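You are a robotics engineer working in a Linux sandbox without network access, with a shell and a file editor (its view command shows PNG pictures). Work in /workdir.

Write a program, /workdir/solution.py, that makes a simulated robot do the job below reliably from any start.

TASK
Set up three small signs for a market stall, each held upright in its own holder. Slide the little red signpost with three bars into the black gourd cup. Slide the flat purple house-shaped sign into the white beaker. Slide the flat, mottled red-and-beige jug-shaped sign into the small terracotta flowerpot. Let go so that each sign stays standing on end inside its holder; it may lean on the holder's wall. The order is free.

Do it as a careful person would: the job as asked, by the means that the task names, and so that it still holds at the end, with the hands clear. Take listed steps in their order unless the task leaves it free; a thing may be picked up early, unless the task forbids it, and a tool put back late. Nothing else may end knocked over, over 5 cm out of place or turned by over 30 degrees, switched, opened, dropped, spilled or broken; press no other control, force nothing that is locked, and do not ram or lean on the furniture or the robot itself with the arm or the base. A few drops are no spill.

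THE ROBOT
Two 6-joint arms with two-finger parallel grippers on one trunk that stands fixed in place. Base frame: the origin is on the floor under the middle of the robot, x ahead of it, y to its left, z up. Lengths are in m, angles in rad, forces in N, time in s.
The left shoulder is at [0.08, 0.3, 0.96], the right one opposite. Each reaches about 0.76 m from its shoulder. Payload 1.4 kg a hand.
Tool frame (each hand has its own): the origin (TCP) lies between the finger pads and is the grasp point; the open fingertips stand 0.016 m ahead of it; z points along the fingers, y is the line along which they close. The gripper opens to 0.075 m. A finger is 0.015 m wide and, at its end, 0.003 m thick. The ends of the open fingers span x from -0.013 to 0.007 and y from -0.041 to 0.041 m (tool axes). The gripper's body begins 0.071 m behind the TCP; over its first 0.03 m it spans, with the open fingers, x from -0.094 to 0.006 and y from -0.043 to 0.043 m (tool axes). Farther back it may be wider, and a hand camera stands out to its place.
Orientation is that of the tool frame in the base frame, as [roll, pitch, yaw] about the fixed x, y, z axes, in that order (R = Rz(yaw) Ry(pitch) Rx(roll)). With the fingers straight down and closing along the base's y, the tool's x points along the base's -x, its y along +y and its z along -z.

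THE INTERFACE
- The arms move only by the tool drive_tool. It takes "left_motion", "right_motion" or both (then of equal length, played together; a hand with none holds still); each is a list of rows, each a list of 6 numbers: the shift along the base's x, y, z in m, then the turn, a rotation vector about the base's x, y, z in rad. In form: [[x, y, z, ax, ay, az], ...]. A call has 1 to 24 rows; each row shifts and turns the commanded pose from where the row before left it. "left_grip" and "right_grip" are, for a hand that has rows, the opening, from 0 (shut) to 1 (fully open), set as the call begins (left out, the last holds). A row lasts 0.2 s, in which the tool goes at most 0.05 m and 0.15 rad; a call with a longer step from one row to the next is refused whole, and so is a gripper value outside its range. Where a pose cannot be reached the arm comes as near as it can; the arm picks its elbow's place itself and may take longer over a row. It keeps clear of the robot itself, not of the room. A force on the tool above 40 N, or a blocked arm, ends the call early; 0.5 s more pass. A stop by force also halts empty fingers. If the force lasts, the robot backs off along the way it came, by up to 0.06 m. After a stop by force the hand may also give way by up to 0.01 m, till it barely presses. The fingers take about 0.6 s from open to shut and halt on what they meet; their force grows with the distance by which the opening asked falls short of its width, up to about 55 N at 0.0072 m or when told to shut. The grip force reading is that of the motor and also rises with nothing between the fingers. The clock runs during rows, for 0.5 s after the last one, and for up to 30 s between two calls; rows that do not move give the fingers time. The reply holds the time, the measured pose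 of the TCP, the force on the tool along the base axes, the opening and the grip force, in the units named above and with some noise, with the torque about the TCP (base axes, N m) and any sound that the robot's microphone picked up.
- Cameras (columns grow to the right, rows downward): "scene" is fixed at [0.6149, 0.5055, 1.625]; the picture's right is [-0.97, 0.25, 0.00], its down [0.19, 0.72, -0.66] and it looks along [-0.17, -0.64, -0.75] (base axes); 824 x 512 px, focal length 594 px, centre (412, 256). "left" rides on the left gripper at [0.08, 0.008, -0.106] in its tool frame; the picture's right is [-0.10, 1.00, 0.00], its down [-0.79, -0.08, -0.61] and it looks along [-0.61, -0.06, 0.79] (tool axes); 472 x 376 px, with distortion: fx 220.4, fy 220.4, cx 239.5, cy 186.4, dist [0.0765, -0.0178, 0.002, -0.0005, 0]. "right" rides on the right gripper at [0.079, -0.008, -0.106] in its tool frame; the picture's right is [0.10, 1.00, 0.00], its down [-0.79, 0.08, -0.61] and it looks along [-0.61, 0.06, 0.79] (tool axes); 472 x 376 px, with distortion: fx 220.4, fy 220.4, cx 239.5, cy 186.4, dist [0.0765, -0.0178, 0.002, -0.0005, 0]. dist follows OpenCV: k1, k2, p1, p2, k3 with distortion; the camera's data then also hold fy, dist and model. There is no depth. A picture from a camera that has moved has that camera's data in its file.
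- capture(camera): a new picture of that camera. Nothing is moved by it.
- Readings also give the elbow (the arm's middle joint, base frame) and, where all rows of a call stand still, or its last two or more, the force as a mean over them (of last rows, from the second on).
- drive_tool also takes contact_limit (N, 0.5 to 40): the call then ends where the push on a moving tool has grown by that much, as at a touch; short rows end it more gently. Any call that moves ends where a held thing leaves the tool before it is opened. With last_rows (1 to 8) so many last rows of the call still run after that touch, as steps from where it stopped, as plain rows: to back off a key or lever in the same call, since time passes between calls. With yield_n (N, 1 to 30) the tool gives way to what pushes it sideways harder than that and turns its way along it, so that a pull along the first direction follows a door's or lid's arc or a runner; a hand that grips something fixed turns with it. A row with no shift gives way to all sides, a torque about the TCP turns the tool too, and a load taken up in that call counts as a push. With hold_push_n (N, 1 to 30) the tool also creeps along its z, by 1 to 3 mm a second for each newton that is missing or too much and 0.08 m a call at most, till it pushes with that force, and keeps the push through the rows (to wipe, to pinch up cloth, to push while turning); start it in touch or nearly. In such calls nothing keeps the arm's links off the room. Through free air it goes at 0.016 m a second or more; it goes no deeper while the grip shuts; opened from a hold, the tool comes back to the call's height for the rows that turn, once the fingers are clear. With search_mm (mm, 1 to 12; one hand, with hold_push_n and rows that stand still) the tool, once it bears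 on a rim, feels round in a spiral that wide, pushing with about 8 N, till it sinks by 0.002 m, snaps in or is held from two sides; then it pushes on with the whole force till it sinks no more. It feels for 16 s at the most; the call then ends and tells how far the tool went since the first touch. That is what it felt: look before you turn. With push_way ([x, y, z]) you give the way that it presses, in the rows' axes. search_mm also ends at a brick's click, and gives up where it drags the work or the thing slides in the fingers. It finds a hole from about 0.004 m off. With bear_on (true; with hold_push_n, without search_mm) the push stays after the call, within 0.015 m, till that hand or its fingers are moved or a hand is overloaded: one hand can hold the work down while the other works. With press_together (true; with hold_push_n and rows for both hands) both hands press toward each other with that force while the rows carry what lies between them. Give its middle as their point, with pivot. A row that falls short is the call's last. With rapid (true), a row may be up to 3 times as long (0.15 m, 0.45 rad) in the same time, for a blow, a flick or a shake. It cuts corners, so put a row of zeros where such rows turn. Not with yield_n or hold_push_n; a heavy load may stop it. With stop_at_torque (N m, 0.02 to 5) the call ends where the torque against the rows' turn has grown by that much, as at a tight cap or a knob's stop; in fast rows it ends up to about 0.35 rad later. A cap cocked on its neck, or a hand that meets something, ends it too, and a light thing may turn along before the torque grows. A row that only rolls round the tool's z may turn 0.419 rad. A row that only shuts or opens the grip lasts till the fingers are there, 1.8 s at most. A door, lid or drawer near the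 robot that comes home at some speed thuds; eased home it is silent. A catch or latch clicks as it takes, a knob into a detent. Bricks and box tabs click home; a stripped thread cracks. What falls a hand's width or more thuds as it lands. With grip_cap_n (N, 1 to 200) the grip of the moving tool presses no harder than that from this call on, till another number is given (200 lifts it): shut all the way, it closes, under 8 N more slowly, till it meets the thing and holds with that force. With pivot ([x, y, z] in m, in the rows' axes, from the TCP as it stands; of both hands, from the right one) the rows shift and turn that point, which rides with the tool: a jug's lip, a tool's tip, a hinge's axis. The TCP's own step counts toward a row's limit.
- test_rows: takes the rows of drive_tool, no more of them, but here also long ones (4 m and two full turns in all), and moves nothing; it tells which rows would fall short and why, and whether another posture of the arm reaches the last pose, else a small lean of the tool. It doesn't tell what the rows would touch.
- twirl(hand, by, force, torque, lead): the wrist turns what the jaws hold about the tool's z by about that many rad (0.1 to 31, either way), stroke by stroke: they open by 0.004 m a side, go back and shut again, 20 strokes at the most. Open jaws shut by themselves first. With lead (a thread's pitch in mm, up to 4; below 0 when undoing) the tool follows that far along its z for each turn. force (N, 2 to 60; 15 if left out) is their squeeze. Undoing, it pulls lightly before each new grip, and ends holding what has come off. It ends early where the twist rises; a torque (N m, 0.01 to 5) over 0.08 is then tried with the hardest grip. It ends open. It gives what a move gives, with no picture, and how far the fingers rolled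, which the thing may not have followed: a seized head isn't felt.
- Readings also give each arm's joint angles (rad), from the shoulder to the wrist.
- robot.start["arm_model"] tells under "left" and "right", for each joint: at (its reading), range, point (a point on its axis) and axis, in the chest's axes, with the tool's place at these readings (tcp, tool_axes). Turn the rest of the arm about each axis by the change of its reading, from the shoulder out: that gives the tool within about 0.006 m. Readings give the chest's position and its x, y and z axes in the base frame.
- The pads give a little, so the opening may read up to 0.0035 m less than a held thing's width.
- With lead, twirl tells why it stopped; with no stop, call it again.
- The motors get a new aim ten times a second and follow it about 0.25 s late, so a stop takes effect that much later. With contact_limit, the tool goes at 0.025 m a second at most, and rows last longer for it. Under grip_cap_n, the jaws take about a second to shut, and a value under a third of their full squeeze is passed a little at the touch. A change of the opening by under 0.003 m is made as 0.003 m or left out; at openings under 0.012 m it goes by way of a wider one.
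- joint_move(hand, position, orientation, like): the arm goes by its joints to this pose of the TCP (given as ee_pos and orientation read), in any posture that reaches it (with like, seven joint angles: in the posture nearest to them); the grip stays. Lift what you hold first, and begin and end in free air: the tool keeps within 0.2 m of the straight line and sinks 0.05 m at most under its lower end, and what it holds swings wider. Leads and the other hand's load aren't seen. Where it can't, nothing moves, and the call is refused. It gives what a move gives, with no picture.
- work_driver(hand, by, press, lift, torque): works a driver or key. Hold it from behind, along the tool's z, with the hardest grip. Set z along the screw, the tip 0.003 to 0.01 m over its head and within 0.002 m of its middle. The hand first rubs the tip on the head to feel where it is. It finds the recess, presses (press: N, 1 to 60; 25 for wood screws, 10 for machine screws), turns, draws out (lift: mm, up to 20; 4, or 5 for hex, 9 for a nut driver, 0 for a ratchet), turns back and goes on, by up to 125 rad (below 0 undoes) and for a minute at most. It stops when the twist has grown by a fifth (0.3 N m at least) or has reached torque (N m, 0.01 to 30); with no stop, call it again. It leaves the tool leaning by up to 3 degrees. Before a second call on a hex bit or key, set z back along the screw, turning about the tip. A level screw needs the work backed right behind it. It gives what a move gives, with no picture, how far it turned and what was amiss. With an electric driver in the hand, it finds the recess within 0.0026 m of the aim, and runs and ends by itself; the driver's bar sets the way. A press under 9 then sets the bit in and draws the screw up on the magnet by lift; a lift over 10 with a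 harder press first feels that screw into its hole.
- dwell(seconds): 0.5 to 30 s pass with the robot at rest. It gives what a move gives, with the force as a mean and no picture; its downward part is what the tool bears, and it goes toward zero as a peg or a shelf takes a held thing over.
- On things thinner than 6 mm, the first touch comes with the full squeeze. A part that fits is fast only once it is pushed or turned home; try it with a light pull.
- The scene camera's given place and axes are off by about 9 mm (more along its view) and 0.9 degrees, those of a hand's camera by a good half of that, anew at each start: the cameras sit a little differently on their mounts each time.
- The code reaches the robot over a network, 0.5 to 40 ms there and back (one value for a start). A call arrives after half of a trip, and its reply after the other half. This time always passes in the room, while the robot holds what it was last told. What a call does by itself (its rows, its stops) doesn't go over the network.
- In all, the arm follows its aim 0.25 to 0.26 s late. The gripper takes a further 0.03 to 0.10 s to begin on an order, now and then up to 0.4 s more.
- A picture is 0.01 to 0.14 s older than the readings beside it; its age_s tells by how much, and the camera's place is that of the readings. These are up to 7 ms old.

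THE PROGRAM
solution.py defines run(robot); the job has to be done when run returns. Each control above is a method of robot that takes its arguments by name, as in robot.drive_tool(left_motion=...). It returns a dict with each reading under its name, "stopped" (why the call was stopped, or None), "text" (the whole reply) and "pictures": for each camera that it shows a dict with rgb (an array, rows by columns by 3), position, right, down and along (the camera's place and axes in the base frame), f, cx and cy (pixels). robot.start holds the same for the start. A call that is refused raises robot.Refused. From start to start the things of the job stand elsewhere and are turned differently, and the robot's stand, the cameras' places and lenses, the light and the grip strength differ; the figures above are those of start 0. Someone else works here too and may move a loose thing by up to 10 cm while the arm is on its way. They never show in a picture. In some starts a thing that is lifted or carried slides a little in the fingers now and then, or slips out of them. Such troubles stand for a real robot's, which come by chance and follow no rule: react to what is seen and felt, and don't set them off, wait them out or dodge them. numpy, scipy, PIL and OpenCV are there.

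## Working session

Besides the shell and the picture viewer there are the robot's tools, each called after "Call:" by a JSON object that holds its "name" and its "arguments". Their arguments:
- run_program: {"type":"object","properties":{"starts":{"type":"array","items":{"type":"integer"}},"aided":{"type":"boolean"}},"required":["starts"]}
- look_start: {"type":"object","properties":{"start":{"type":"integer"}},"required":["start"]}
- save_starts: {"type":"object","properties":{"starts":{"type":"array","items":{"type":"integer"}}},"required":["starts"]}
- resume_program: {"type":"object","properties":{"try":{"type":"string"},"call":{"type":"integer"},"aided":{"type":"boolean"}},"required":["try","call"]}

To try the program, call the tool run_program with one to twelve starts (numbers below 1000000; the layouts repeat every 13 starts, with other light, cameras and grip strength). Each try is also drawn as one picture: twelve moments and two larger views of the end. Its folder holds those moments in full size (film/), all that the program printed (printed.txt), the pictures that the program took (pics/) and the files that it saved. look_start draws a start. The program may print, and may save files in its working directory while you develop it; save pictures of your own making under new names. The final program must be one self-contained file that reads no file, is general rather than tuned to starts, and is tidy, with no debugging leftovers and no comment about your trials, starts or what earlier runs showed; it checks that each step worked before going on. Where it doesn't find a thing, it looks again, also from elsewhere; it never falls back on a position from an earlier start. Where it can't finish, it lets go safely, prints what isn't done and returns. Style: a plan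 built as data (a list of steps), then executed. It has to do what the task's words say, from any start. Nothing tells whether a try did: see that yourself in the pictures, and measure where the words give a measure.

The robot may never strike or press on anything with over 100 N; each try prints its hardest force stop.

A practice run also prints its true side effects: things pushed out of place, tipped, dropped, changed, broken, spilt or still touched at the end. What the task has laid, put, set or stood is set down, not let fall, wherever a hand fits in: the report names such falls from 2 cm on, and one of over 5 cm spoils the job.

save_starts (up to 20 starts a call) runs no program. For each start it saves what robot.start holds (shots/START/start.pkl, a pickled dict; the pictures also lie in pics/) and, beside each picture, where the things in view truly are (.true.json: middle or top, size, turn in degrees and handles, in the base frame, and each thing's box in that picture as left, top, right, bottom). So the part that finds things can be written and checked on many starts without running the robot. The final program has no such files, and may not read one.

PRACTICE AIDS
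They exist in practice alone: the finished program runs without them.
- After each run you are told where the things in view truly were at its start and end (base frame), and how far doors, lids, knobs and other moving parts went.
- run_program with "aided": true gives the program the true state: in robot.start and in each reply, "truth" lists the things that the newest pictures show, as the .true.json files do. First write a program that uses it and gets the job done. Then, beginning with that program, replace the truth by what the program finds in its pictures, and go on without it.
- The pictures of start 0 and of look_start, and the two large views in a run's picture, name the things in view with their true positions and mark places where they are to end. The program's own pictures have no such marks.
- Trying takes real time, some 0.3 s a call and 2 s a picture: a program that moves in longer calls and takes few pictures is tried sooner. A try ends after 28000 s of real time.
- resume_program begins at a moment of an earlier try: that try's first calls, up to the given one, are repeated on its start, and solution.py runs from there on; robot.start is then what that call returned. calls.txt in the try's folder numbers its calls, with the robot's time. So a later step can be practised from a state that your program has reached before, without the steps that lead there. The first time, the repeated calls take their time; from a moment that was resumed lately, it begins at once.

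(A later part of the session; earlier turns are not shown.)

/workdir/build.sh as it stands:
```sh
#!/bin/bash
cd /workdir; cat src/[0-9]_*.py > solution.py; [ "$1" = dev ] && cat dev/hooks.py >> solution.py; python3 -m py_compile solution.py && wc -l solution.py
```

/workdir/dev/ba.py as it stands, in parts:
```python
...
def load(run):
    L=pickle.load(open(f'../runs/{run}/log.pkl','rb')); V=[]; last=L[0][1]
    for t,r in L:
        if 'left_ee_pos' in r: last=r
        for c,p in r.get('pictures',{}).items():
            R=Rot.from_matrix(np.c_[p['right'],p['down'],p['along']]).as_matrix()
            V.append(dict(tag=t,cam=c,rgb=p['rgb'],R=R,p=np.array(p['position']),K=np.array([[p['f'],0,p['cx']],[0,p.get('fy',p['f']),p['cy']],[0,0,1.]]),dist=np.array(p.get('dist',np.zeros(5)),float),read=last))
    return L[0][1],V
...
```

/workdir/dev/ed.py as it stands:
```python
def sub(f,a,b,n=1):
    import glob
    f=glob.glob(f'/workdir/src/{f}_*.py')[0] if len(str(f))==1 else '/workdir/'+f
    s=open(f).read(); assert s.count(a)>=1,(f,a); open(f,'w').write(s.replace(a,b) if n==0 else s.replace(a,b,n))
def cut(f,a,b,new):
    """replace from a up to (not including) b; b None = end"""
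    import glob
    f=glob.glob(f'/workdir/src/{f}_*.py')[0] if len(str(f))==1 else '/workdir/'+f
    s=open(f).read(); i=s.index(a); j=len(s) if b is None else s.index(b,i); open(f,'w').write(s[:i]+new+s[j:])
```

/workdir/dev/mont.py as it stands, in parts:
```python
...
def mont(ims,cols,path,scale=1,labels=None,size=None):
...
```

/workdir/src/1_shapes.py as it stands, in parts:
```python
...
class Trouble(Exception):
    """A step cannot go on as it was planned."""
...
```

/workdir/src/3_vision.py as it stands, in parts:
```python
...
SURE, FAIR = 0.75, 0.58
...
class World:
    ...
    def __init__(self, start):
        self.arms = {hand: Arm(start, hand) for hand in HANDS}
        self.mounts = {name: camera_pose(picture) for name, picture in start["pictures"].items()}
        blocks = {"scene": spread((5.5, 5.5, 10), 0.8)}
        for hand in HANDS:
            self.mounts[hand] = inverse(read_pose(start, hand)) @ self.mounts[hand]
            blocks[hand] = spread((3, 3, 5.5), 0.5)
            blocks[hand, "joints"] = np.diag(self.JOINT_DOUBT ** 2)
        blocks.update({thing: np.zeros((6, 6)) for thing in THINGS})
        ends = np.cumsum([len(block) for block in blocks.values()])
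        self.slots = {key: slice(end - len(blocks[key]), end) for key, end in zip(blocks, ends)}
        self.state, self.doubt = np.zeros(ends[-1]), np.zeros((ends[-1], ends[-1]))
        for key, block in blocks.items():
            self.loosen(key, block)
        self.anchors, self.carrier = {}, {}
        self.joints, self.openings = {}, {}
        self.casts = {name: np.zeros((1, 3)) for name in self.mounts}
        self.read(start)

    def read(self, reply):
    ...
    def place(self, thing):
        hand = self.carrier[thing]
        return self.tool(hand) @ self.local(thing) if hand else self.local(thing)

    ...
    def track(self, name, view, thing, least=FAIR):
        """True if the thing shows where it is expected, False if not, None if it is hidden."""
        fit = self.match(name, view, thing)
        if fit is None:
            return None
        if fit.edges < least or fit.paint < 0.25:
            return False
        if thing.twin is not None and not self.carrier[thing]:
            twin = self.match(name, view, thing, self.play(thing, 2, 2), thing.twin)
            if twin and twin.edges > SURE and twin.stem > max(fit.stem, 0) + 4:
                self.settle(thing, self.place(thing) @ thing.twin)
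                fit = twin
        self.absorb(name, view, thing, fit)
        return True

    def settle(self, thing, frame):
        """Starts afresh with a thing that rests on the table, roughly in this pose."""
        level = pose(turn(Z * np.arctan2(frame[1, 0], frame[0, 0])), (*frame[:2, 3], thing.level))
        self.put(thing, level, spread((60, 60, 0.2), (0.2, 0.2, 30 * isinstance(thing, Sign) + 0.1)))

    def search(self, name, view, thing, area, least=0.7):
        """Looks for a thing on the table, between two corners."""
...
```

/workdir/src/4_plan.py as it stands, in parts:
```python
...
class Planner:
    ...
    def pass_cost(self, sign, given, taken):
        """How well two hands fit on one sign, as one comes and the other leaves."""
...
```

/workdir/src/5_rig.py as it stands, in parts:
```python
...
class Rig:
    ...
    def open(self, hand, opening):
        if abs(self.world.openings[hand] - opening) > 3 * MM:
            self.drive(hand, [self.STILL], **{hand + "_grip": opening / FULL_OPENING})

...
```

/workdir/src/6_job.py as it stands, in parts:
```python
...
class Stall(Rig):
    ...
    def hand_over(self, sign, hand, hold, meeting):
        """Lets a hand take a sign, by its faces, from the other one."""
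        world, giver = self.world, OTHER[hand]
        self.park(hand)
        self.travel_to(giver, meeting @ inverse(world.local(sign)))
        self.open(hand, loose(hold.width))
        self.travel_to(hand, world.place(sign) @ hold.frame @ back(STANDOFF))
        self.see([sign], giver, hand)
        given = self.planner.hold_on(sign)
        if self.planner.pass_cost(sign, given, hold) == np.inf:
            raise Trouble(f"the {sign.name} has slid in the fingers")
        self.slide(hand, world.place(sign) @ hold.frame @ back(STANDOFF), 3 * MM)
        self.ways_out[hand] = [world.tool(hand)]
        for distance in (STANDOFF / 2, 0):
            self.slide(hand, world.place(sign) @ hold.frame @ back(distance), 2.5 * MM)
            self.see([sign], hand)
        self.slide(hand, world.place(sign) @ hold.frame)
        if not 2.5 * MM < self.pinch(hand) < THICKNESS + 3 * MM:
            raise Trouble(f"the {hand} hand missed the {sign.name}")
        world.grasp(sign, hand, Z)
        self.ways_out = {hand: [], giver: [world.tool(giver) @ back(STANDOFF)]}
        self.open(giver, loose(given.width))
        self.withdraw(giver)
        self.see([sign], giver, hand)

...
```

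```bash
cd /workdir; cat dev/mont.py; ls runs/014_start40/film; for s in 40:94 44:101 47:183 49:27; do d=runs/014_start${s%:*}; echo == $s; grep -B7 "TROUBLE cannot see" $d/log.txt | cut -c1-260; done
```

```text
import cv2,numpy as np
def mont(ims,cols,path,scale=1,labels=None,size=None):
    ims=[cv2.imread(i) if isinstance(i,str) else i for i in ims]
    h,w=size or ims[0].shape[:2]; h=int(h*scale); w=int(w*scale)
    ims=[cv2.resize(i,(w,h),interpolation=cv2.INTER_CUBIC if w>i.shape[1] else cv2.INTER_AREA) for i in ims]
    if labels:
        for i,l in zip(ims,labels): cv2.putText(i,str(l),(4,16),0,0.5,(0,255,255),1,cv2.LINE_AA)
    while len(ims)%cols: ims.append(np.zeros_like(ims[0]))
    cv2.imwrite(path,np.vstack([np.hstack(ims[i:i+cols]) for i in range(0,len(ims),cols)]))
00_0s.png
01_21s.png
02_40s.png
03_67s.png
04_85s.png
05_106s.png
06_137s.png
07_165s.png
08_196s.png
09_225s.png
10_295s.png
11_346s.png
== 40:94
[ 86 123.8] look l:post 3.4/1.0 e0.82 p0.89 v4 | l:gourd 0.9/0.5 e0.90 p0.91 | l:house 1.4/0.7 e0.99 p0.96
[ 86 123.8] ===== pass post right [ 4.1 87.8  0. ] a-40 at[44.4  1.8 95.8]
[ 86 123.8] path left 1 to [44.8  3.  96.9]
[ 88 131.7] path right 3 to [37.1  4.2 96.9]
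[ 92 138.3] look l:post 0.7/1.0 e0.76 p0.93 v12 | l:house 2.8/1.2 e0.85 p0.75 | l:beaker 9.0/2.4 e0.93 p0.75 | r:post 3.8/2.2 e0.51 p0.63 v-2! | r:pot 12.5/1.4 e0.86 p0.92 | r:post 5.9/1.0 e0.45 p0.64 v-5! | r:post 5.9/1.0 e0.45 p0.64 v-5! | r:post~ 7.2/3.3 e0
[ 93 141.8] glide r [-0.4 -0.9 -0.5] [-0.1 -0.1  0.1] F [-2.4, -4.3, 0.7]
[ 94 141.8] look r:post 6.2/1.8 e0.45 p0.62 v-1! | r:pot 6.9/1.3 e0.85 p0.91 | r:post 5.6/1.6 e0.43 p0.62 v-2! | r:post 5.6/1.6 e0.43 p0.62 v-2! | r:post~ 6.3/3.0 e0.51 p0.61 v1! | r:post 5.6/1.6 e0.43 p0.62 v-2!
[ 94 141.8] TROUBLE cannot see the red signpost
== 44:101
[ 93 130.8] path left 1 to [ 48.   13.6 101.7]
[ 96 133.6] look r:post 1.4/0.5 e0.72 p0.68 v13 | r:gourd 4.9/0.9 e0.59 p0.90 | r:pot 7.8/1.3 e0.86 p0.89 | l:post 4.8/1.2 e0.68 p0.53 v3 | l:pot 2.7/1.1 e0.85 p0.83 | l:gourd 4.4/1.2 e0.95 p0.83 | r:post 1.4/0.5 e0.72 p0.69 v13 | r:post 1.4/0.5 e0.72 p0.69 v1
[ 97 136.8] glide l [-1.4  1.2 -1.9] [ 0.4  0.5 -0.1] F [4.3, -0.2, 1.3]
[ 98 137.9] glide l [-0.5  1.7 -3.6] [0.7 0.5 0.1] F [0.8, 0.7, 3.6]
[ 99 138.9] glide l [-0.6  0.5  3.3] [-0.1 -0.1  0.1] F [-4.5, 0.1, -1.5]
[100 139.8] glide l [ 0.1 -0.   0.8] [ 0.1 -0.2  0.1] F [0.0, -0.8, -2.5]
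[101 139.8] look l:post 1.8/1.6 e0.68 p0.57 v4 | l:pot 1.7/0.7 e0.84 p0.84 | l:gourd 1.9/1.3 e0.83 p0.91 | l:post 1.8/1.2 e0.56 p0.44 v2! | l:post 1.8/1.2 e0.56 p0.44 v2! | l:post~ 3.7/3.0 e0.59 p0.50 v0 | l:post 1.8/1.2 e0.56 p0.44 v2!
[101 139.8] TROUBLE cannot see the red signpost
== 47:183
[175 273.4] path left 1 to [55.3 16.5 99.4]
[178 276.9] look r:post 1.2/1.7 e0.68 p0.45 v-0 | r:pot 6.2/4.2 e0.76 p0.93 | l:post 4.2/1.0 e0.77 p0.49 v0 | l:pot 4.2/0.8 e0.87 p0.94 | l:gourd 2.2/1.7 e0.82 p0.88 | r:post 0.5/1.2 e0.60 p0.43 v2 | r:post 0.5/1.2 e0.60 p0.43 v2 | r:post~ 2.6/6.5 e0.78 p0.52 
[179 279.2] glide l [0.5 1.5 1.8] [ 0.3 -0.1  0.2] F [-4.6, 0.9, -1.0]
[180 280.4] glide l [0.7 0.3 0.8] [ 0.4 -0.6  0.1] F [-5.0, 0.9, -1.6]
[181 280.4] look l:post 1.0/1.4 e0.63 p0.45 v0 | l:gourd 0.7/1.9 e0.82 p0.85 | l:post 1.0/1.5 e0.65 p0.46 v0 | l:post 1.0/1.5 e0.65 p0.46 v0 | l:post~ 2.5/3.0 e0.80 p0.46 v0 | l:post 1.0/1.5 e0.65 p0.46 v0
[182 282.6] glide l [-1.3 -0.4 -1. ] [0.  0.2 0.4] F [-4.8, 1.3, -0.5]
[183 282.6] look l:post 1.5/1.3 e0.61 p0.52 v0 | l:gourd 1.3/2.0 e0.75 p0.80 | l:post 1.3/1.4 e0.55 p0.50 v0! | l:post 1.3/1.4 e0.55 p0.50 v0! | l:post~ 0.8/2.5 e0.57 p0.75 v0! | l:post 1.3/1.4 e0.55 p0.50 v0!
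[183 282.6] TROUBLE cannot see the red signpost
== 49:27
[ 22  44.7] look r:post 0.9/0.4 e0.78 p0.82 v0 | r:post@ 31.2/179.5 e0.56 p0.77 v-8! | r:jug 1.1/0.6 e0.78 p0.55 | r:pot 0.5/0.1 e0.58 p0.90!
[ 23  46.7] glide r [-0.   1.1 -0.9] [-0.2  0.  -0.3] F [-12.6, -3.5, -0.8]
[ 24  49.1] pinch right 58.9 28.9 F [0.9, 0.2, 1.6]
[ 24  49.1] grasp jug right tcp in sign [ 1.3 16.5 12.8]
[ 25  50.1] glide r [2.  1.1 4.1] [ 0.2 -0.6 -0.3] F [-14.2, -4.3, -2.3]
[ 26  51.8] glide r [ 1.2  0.8 -1.8] [ 0.3 -0.4  0.2] F [-4.6, -0.6, -2.2]
[ 27  51.8] look r:jug 10.3/6.9 e0.42 p0.70! | r:pot 5.5/1.8 e0.98 p0.72 | r:jug 10.2/6.9 e0.41 p0.70! | r:jug 10.2/6.9 e0.41 p0.70! | r:jug~ 7.3/1.5 e0.44 p0.35! | r:jug 10.2/6.9 e0.41 p0.70!
[ 27  51.8] TROUBLE cannot see the jug sign
```

```bash
cd /workdir/dev; python3 - <<'E'
from mont import *
R='../runs/014_start'
mont([R+'40/o092_right.jpg',R+'40/o094_right.jpg',R+'44/o101_left.jpg',R+'47/o183_left.jpg',R+'49/o022_right.jpg',R+'49/o027_right.jpg'],3,'../v/m.png',0.65,['40/92','40/94','44/101','47/183','49/22','49/27'])
E
sed -n '/\[ 27/,/\[ 47/p' ../runs/014_start49/log.txt | grep -v glide | cut -c1-230
```

```text
[ 27  51.8] look r:jug 10.3/6.9 e0.42 p0.70! | r:pot 5.5/1.8 e0.98 p0.72 | r:jug 10.2/6.9 e0.41 p0.70! | r:jug 10.2/6.9 e0.41 p0.70! | r:jug~ 7.3/1.5 e0.44 p0.35! | r:jug 10.2/6.9 e0.41 p0.70!
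[ 27  51.8] TROUBLE cannot see the jug sign
[ 28  55.6] pinch right 58.9 29.7 F [-0.3, 0.3, -1.0]
[ 29  55.6] look s:pot 5.5/0.9 e0.93 p0.90 | s:jug 7.6/5.2 e0.86 p0.56 | s:gourd 6.4/1.1 e0.96 p0.87 | s:post 1.4/1.6 e0.92 p0.75 v0 | s:post@ 31.9/179.5 e0.94 p0.72 v0 | s:beaker 11.2/1.0 e0.96 p0.71
[ 29  55.6] PLAN pass jug left [-8.1 68.9  0. ] a-26 at[ 53.9  -6.4 100.6] ; insert jug left yaw0 ; pick house right [ 0.  43.  14.1] tilt8 cam-1 ; pass house left [-4.5  5.2  0. ] a60 at[ 56.9   4.2 100.4] ; pass house right [-6.
[ 29  55.6] ===== pass jug left [-8.1 68.9  0. ] a-26 at[ 53.9  -6.4 100.6]
[ 29  55.6] path right 2 to [ 52.7  -8.7 101. ]
[ 32  70.9] path left 1 to [ 52.   -0.  101.7]
[ 35  75.5] look s:gourd 4.9/1.3 e0.97 p0.87 | s:beaker 11.0/1.0 e0.96 p0.71 | s:pot 5.3/0.9 e0.94 p0.90 | s:post 0.8/1.6 e0.93 p0.75 v0 | s:post@ 31.9/179.6 e0.95 p0.72 v0 | r:jug 2.6/2.2 e0.52 p0.45! | r:gourd 4.3/1.4 e0.81 p0.7
[ 39  80.1] look l:jug 2.0/1.1 e0.99 p0.89 | l:pot 1.5/0.7 e0.82 p0.96 | l:gourd 2.5/0.6 e0.90 p0.85
[ 41  81.9] look l:jug 1.4/0.6 e0.99 p0.88 | l:pot 0.7/1.2 e0.71 p0.96 | l:gourd 3.9/0.8 e0.85 p0.82 | l:beaker 7.0/2.1 e0.96 p0.39
[ 43  86.1] pinch left 6.2 51.8 F [-1.4, 0.3, -0.3]
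[ 43  86.1] grasp jug left tcp in sign [-6.7 69.8 -0. ]
[ 47  88.3] look r:jug 3.8/1.0 e0.81 p0.70 | r:gourd 1.0/0.1 e0.72 p1.00 | r:pot 10.4/1.0 e0.90 p0.93 | l:jug 0.6/0.5 e0.98 p0.88 | l:pot 1.2/1.1 e0.76 p0.96 | l:gourd 3.4/0.7 e0.88 p0.85
```

View /workdir/v/m.png

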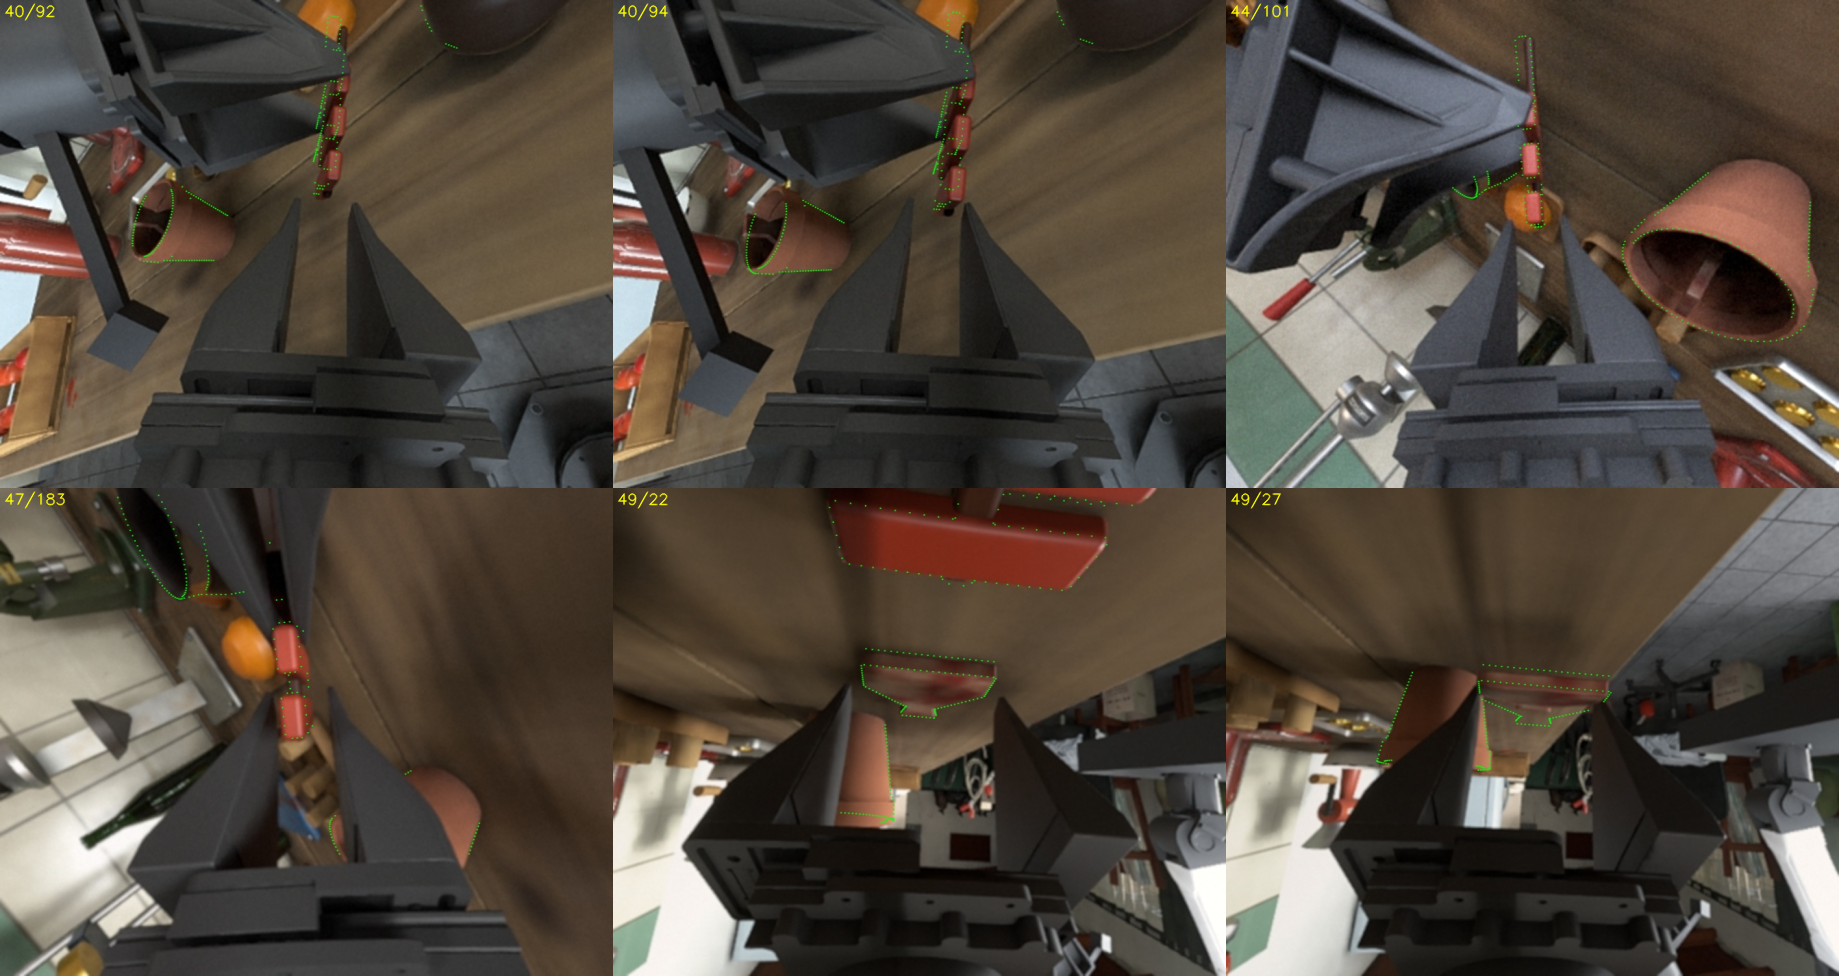

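```bash
cd /workdir; sed -n '/\[147/,/\[156/p' runs/014_start47/log.txt | grep -v glide | cut -c1-330; echo; sed -n '/\[315/,/\[326/p' runs/014_start47/log.txt | grep -v glide | cut -c1-400; echo; sed -n '/\[ 93/,/\[114/p' runs/014_start52/log.txt | grep -v "glide\|PLAN" | cut -c1-330
```

```text
[147 231.6] pinch left 6.5 31.0 F [-4.4, 0.1, 0.4]
[147 231.6] grasp post left tcp in sign [-3.8 85.8 -0. ]
[151 233.8] look r:gourd 1.6/0.6 e0.98 p0.36 | r:post 6.0/4.8 e0.81 p0.80 v3 | r:pot 8.9/1.4 e0.96 p0.94 | l:post 2.1/1.7 e0.62 p0.71 v1 | l:gourd 2.9/1.5 e0.87 p0.75 | l:post 2.0/1.6 e0.60 p0.71 v1 | l:post 2.0/1.6 e0.60 p0.71 v1 | l:post~ 1.8/5.3 e0.62 p0.70 v-2 | l:post 2.0/1.6 e0.60 p0.71 v1
[151 233.8] ===== insert post left yaw150
[151 233.8] path right 1 to [ 31. -33. 108.]
[153 240.4] search scene house False False
[153 240.4] look s:pot 4.0/0.5 e0.95 p0.90 | s:gourd 1.9/0.6 e0.93 p0.77 | s:beaker 7.6/0.5 e0.92 p0.62 | s:house 16.0/0.7 e0.62 p0.66 | s:house 16.0/0.7 e0.62 p0.66 | s:house 16.0/0.7 e0.62 p0.66 | s:house 16.0/0.7 e0.62 p0.66
[153 240.4] TROUBLE the left arm cannot reach there
[154 242.8] pinch left 6.5 30.3 F [-2.5, -0.5, -0.1]
[156 243.8] search scene house False False

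[315 477.0] look l:house 2.9/0.1 e1.00 p0.96 | l:beaker 7.6/0.9 e0.88 p0.80 | r:house 0.5/0.5 e0.92 p0.79 | r:gourd 1.6/0.8 e0.82 p0.73
[315 477.0] ===== insert house right yaw0
[315 477.0] path left 1 to [ 31.  33. 108.]
[317 481.7] look s:pot 2.6/0.5 e0.95 p0.89 | s:house 15.2/1.3 e1.00 p0.95 | s:gourd 1.5/0.5 e0.94 p0.76 | s:beaker 9.0/0.7 e0.93 p0.62
[317 481.7] path right 3 to [ 63.2 -14.5 103.2]
[320 490.9] path left 1 to [ 58.8  -3.2 101.3]
[323 496.1] look l:gourd 1.6/0.1 e0.70 p1.00 | l:house 5.9/0.9 e0.97 p0.94 | l:beaker 4.3/0.5 e0.87 p0.80 | r:house 0.9/0.4 e0.92 p0.84 | r:beaker 1.7/0.2 e1.00 p1.00 | r:gourd 2.3/0.5 e0.88 p0.93
[323 496.1] TROUBLE the purple house sign has slid in the fingers
[324 498.7] pinch right 6.1 51.4 F [6.2, 2.0, 1.4]
[324 498.7] path left 1 to [ 31.  33. 108.]
[326 503.9] look s:pot 2.3/0.5 e0.95 p0.90 | s:gourd 2.3/0.3 e0.94 p0.79 | s:house 6.2/0.9 e1.00 p0.95 | s:beaker 9.5/0.6 e0.91 p0.62

[ 93 156.6] look s:beaker 1.5/1.8 e0.87 p0.29 | s:gourd 1.3/0.8 e0.96 p0.88 | s:post 9.9/1.1 e0.85 p0.96 v12 | s:post@ 32.0/179.2 e0.93 p0.97 v0 | s:pot 6.4/0.6 e0.96 p0.88 | s:jug 10.9/0.4 e0.99 p0.89
[ 93 156.6] ===== pick jug left [ 0. 28. 14.] tilt-32 cam+1
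[ 94 156.6] look s:gourd 1.2/0.8 e0.96 p0.88 | s:beaker 12.2/0.2 e0.94 p0.29 | s:pot 6.4/0.6 e0.96 p0.88 | s:post 9.9/1.1 e0.85 p0.96 v12 | s:post@ 32.0/179.2 e0.94 p0.97 v0 | s:jug 10.9/0.4 e0.99 p0.89 | s:beaker 12.1/0.2 e0.94 p0.29 | s:gourd 1.2/0.7 e0.96 p0.88 | s:post 9.7/1.1 e0.85 p0.96 v12 | s:post@ 32.0/179.2 e0.93 p0.97
[ 94 156.6] path left 1 to [51.4  8.5 92.3]
[ 97 163.4] look s:beaker 11.7/0.2 e0.94 p0.29 | s:gourd 1.0/0.7 e0.97 p0.88 | s:post 8.7/1.1 e0.85 p0.96 v12 | s:post@ 31.9/179.3 e0.95 p0.97 v0 | s:pot 6.2/0.6 e0.97 p0.89 | s:jug 9.9/0.3 e1.00 p0.89 | l:jug 6.3/0.9 e0.98 p0.90 | l:post 2.1/0.9 e0.92 p0.92 v5 | l:post@ 31.1/179.5 e0.88 p0.91 v-2 | l:gourd 3.2/0.7 e0.77 p0.88 |
[ 99 166.1] look l:jug 2.0/0.4 e0.97 p0.90 | l:post 3.2/1.9 e0.79 p0.71 v3 | l:post@ 31.3/179.6 e0.80 p0.76 v3 | l:beaker 6.1/1.2 e0.86 p0.51
[101 167.6] TROUBLE the red signpost has moved
[101 167.6] look l:jug 0.8/0.5 e0.98 p0.89 | l:post 3.6/2.2 e0.81 p0.69 v-2 | l:post@ 29.8/179.1 e0.81 p0.68 v6 | l:beaker 13.2/2.3 e0.86 p0.57
[104 171.3] path left 1 to [ 31.  33. 108.]
[106 175.3] TROUBLE the red signpost has moved
[106 175.3] look s:beaker 11.8/0.2 e0.94 p0.29 | s:gourd 1.2/0.7 e0.97 p0.88 | s:post 12.2/1.7 e0.97 p0.97 v0 | s:post@ 31.4/179.5 e0.84 p0.96 v13 | s:pot 6.4/0.6 e0.97 p0.88 | s:jug 10.3/0.5 e0.99 p0.89
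[106 175.3] ===== pick post right [ 0.  34.8 13.3] tilt40 cam-1
[108 178.5] look s:gourd 1.1/0.7 e0.97 p0.88 | s:beaker 11.6/0.2 e0.94 p0.29 | s:pot 6.3/0.5 e0.97 p0.88 | s:post 8.9/1.0 e0.86 p0.96 v12 | s:post@ 32.0/178.8 e0.93 p0.97 v0 | s:jug 10.4/0.5 e0.99 p0.89 | s:beaker 11.5/0.2 e0.93 p0.30 | s:gourd 1.1/0.7 e0.97 p0.88 | s:post 8.2/1.0 e0.86 p0.96 v13 | s:post@ 32.0/179.1 e0.94 p0.97
[108 178.5] path right 1 to [51.5 -7.1 92.2]
[111 183.0] search scene post True [486.  -32.6]
[111 183.0] TROUBLE the red signpost has moved
[111 183.0] look s:beaker 10.7/0.3 e0.94 p0.30 | s:gourd 0.5/0.8 e0.97 p0.88 | s:post 3.6/2.1 e0.21 p0.05 v-9! | s:pot 6.1/0.5 e0.97 p0.88 | s:jug 10.5/0.4 e0.97 p0.85 | r:post 2.4/0.4 e0.09 p0.03 v-8! | r:gourd 3.3/0.9 e0.83 p0.84 | r:jug 2.2/0.4 e0.80 p0.87 | s:post 3.0/2.2 e0.22 p0.05 v-9! | s:post 3.0/2.2 e0.22 p0.05 v-9! | 
[112 185.6] path right 1 to [ 31. -33. 108.]
[114 189.8] look s:beaker 11.1/0.2 e0.93 p0.29 | s:gourd 2.2/0.6 e0.97 p0.88 | s:pot 6.3/0.5 e0.96 p0.88 | s:post 15.1/1.2 e0.87 p0.96 v9 | s:post@ 32.3/178.4 e0.76 p0.97 v-10 | s:jug 9.9/0.4 e1.00 p0.89
```

```bash
cd /workdir/dev; cat > ends.py <<'E'
import sys,glob,json,os
from mont import *
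"""last hand pictures after each release + final scene crop"""
ims=[];lab=[]
for d in sorted(glob.glob(f'/workdir/runs/{sys.argv[1]}*'),key=lambda d:int(d.split('start')[1])):
    p=sorted(glob.glob(d+'/pics/*scene.png'))[-1]; c=json.load(open(p[:-4]+'.json')); im=cv2.imread(p)
    s=int(d.split('start')[1]); L=json.load(open('/workdir/dev/layouts.json'))[str(s%13)]
    for k in ('gourd','beaker','pot'):
        v=np.array([*L[k][:2],0.925])-c['position']; z=v@c['along']; u=int(c['cx']+c['f']*(v@c['right'])/z); w=int(c['cy']+c['f']*(v@c['down'])/z)
        ims.append(cv2.getRectSubPix(im,(96,96),(u,w))); lab.append(s)
mont(ims,9,'/workdir/v/m.png',2.1,lab)
E
python3 ends.py 014
```

```text
(no output)
```

View /workdir/v/m.png

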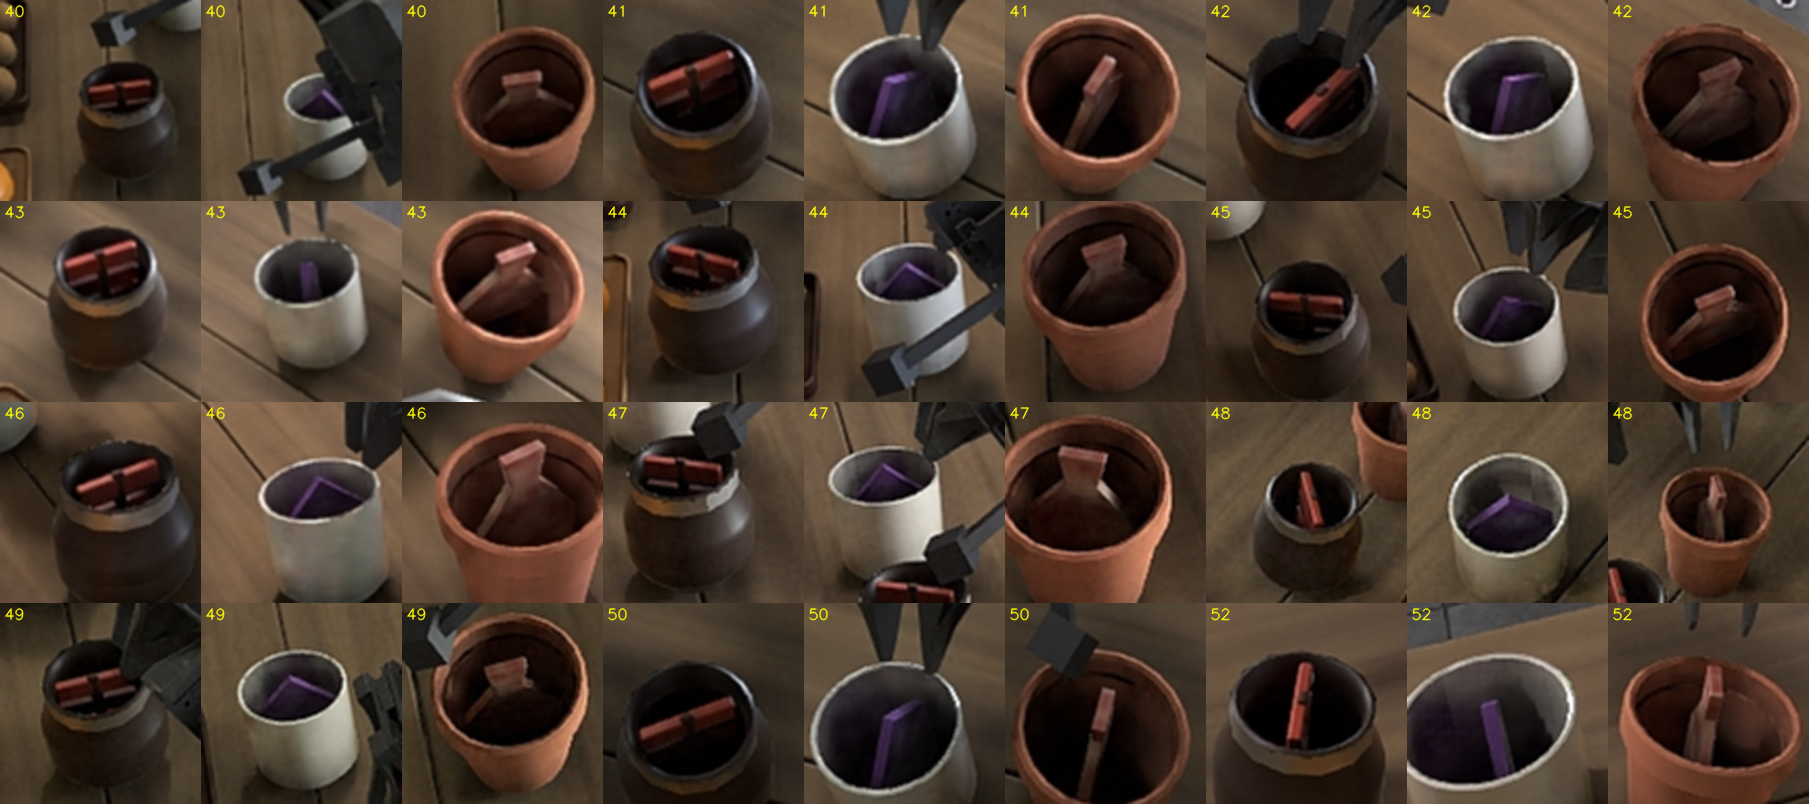

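```bash
cd /workdir/dev; python3 - <<'E'
from mont import *
R='../runs/014_start'
mont([R+'52/o099_left.jpg',R+'52/o101_left.jpg'],2,'../v/m.png',0.65,['52/99','52/101'])
E
cat > tw.py <<'E'
import re,glob,collections
# stem evidence of own fit against twin fit, per camera kind, in runs where the model was the right way round
out=collections.defaultdict(list)
for f in glob.glob('/workdir/runs/014*/log.txt')+glob.glob('/workdir/runs/009*/log.txt'):
    for m in re.finditer(r'(\w):post [\d./]+ e([\d.]+) p[\d.]+ v(-?\d+) \| \w:post@ [\d./]+ e([\d.]+) p[\d.]+ v(-?\d+)',open(f).read()):
        c,e,v,e2,v2=m.groups()
        if float(e2)>.75: out['scene' if c=='s' else 'hand'].append(int(v2)-max(int(v),0))
for k,v in out.items(): print(k,sorted(collections.Counter(v).items()))
E
python3 tw.py
```

```text
scene [(-26, 1), (-21, 1), (-19, 7), (-18, 21), (-17, 16), (-16, 16), (-15, 19), (-14, 23), (-13, 11), (-12, 21), (-11, 5), (-10, 15), (-9, 5), (-8, 1), (-7, 2), (-6, 5), (-5, 2), (-4, 2), (-3, 6), (-1, 1), (0, 3), (13, 1)]
hand [(-21, 1), (-19, 2), (-18, 2), (-17, 2), (-16, 3), (-15, 3), (-14, 2), (-13, 8), (-12, 7), (-11, 11), (-10, 6), (-9, 9), (-8, 9), (-7, 4), (-5, 1), (-4, 2), (-3, 1), (-2, 7), (-1, 2), (0, 4), (6, 1)]
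```

View /workdir/v/m.png

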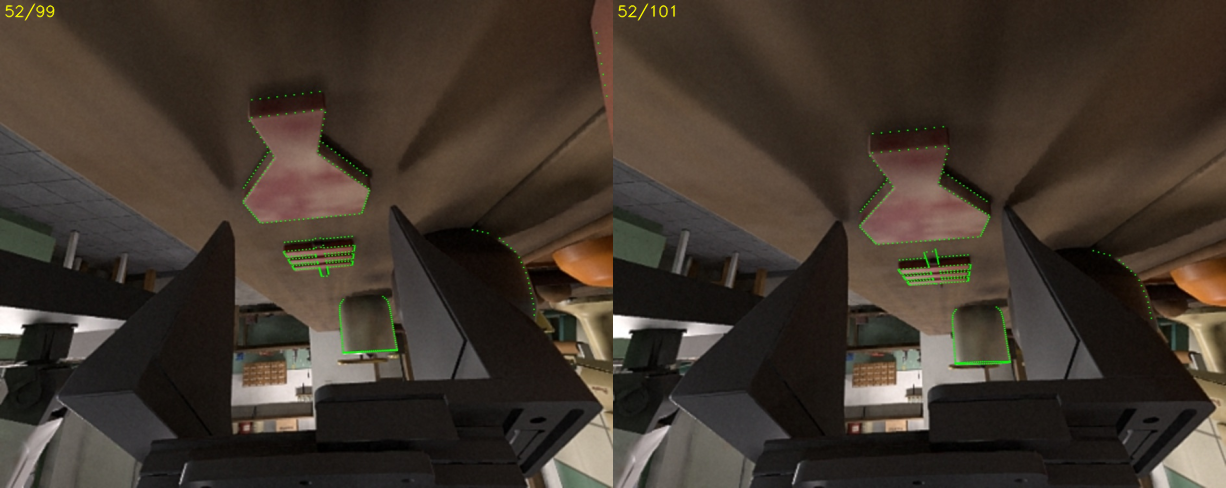

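```bash
cd /workdir/dev; python3 - <<'E'
from ed import *
sub(3,'''        self.anchors, self.carrier = {}, {}
''','''        self.anchors, self.carrier, self.stem_seen = {}, {}, {}
''')
sub(3,'''            if twin and twin.edges > SURE and twin.stem > max(fit.stem, 0) + 4:
                self.settle(thing, self.place(thing) @ thing.twin)
                fit = twin
''','''            if twin and twin.edges > SURE and twin.stem > max(fit.stem, self.stem_seen[thing] / 2) + 4:
                self.settle(thing, self.place(thing) @ thing.twin)
                fit = twin
            self.stem_seen[thing] = max(self.stem_seen[thing], fit.stem)
''')
sub(3,'''(0.2, 0.2, 30 * isinstance(thing, Sign) + 0.1)))
''','''(0.2, 0.2, 30 * isinstance(thing, Sign) + 0.1)))
        self.stem_seen[thing] = 0
''')
sub(6,'''        if self.planner.pass_cost(sign, given, hold) == np.inf:
            raise Trouble(f"the {sign.name} has slid in the fingers")''','''        if self.planner.pass_cost(sign, given, hold) == np.inf:
            raise Trouble(f"no room for the {hand} hand on the {sign.name}")''')
sub(6,'''            raise Trouble(f"the {sign.name} has slid in the fingers")''','''            raise Trouble(f"no room to lower the {sign.name} as it is held")''')
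E
cd ..; ./build.sh dev; awk 'length>104 {print FILENAME": "FNR": "length}' src/*.py
```

```text
1882 solution.py
```

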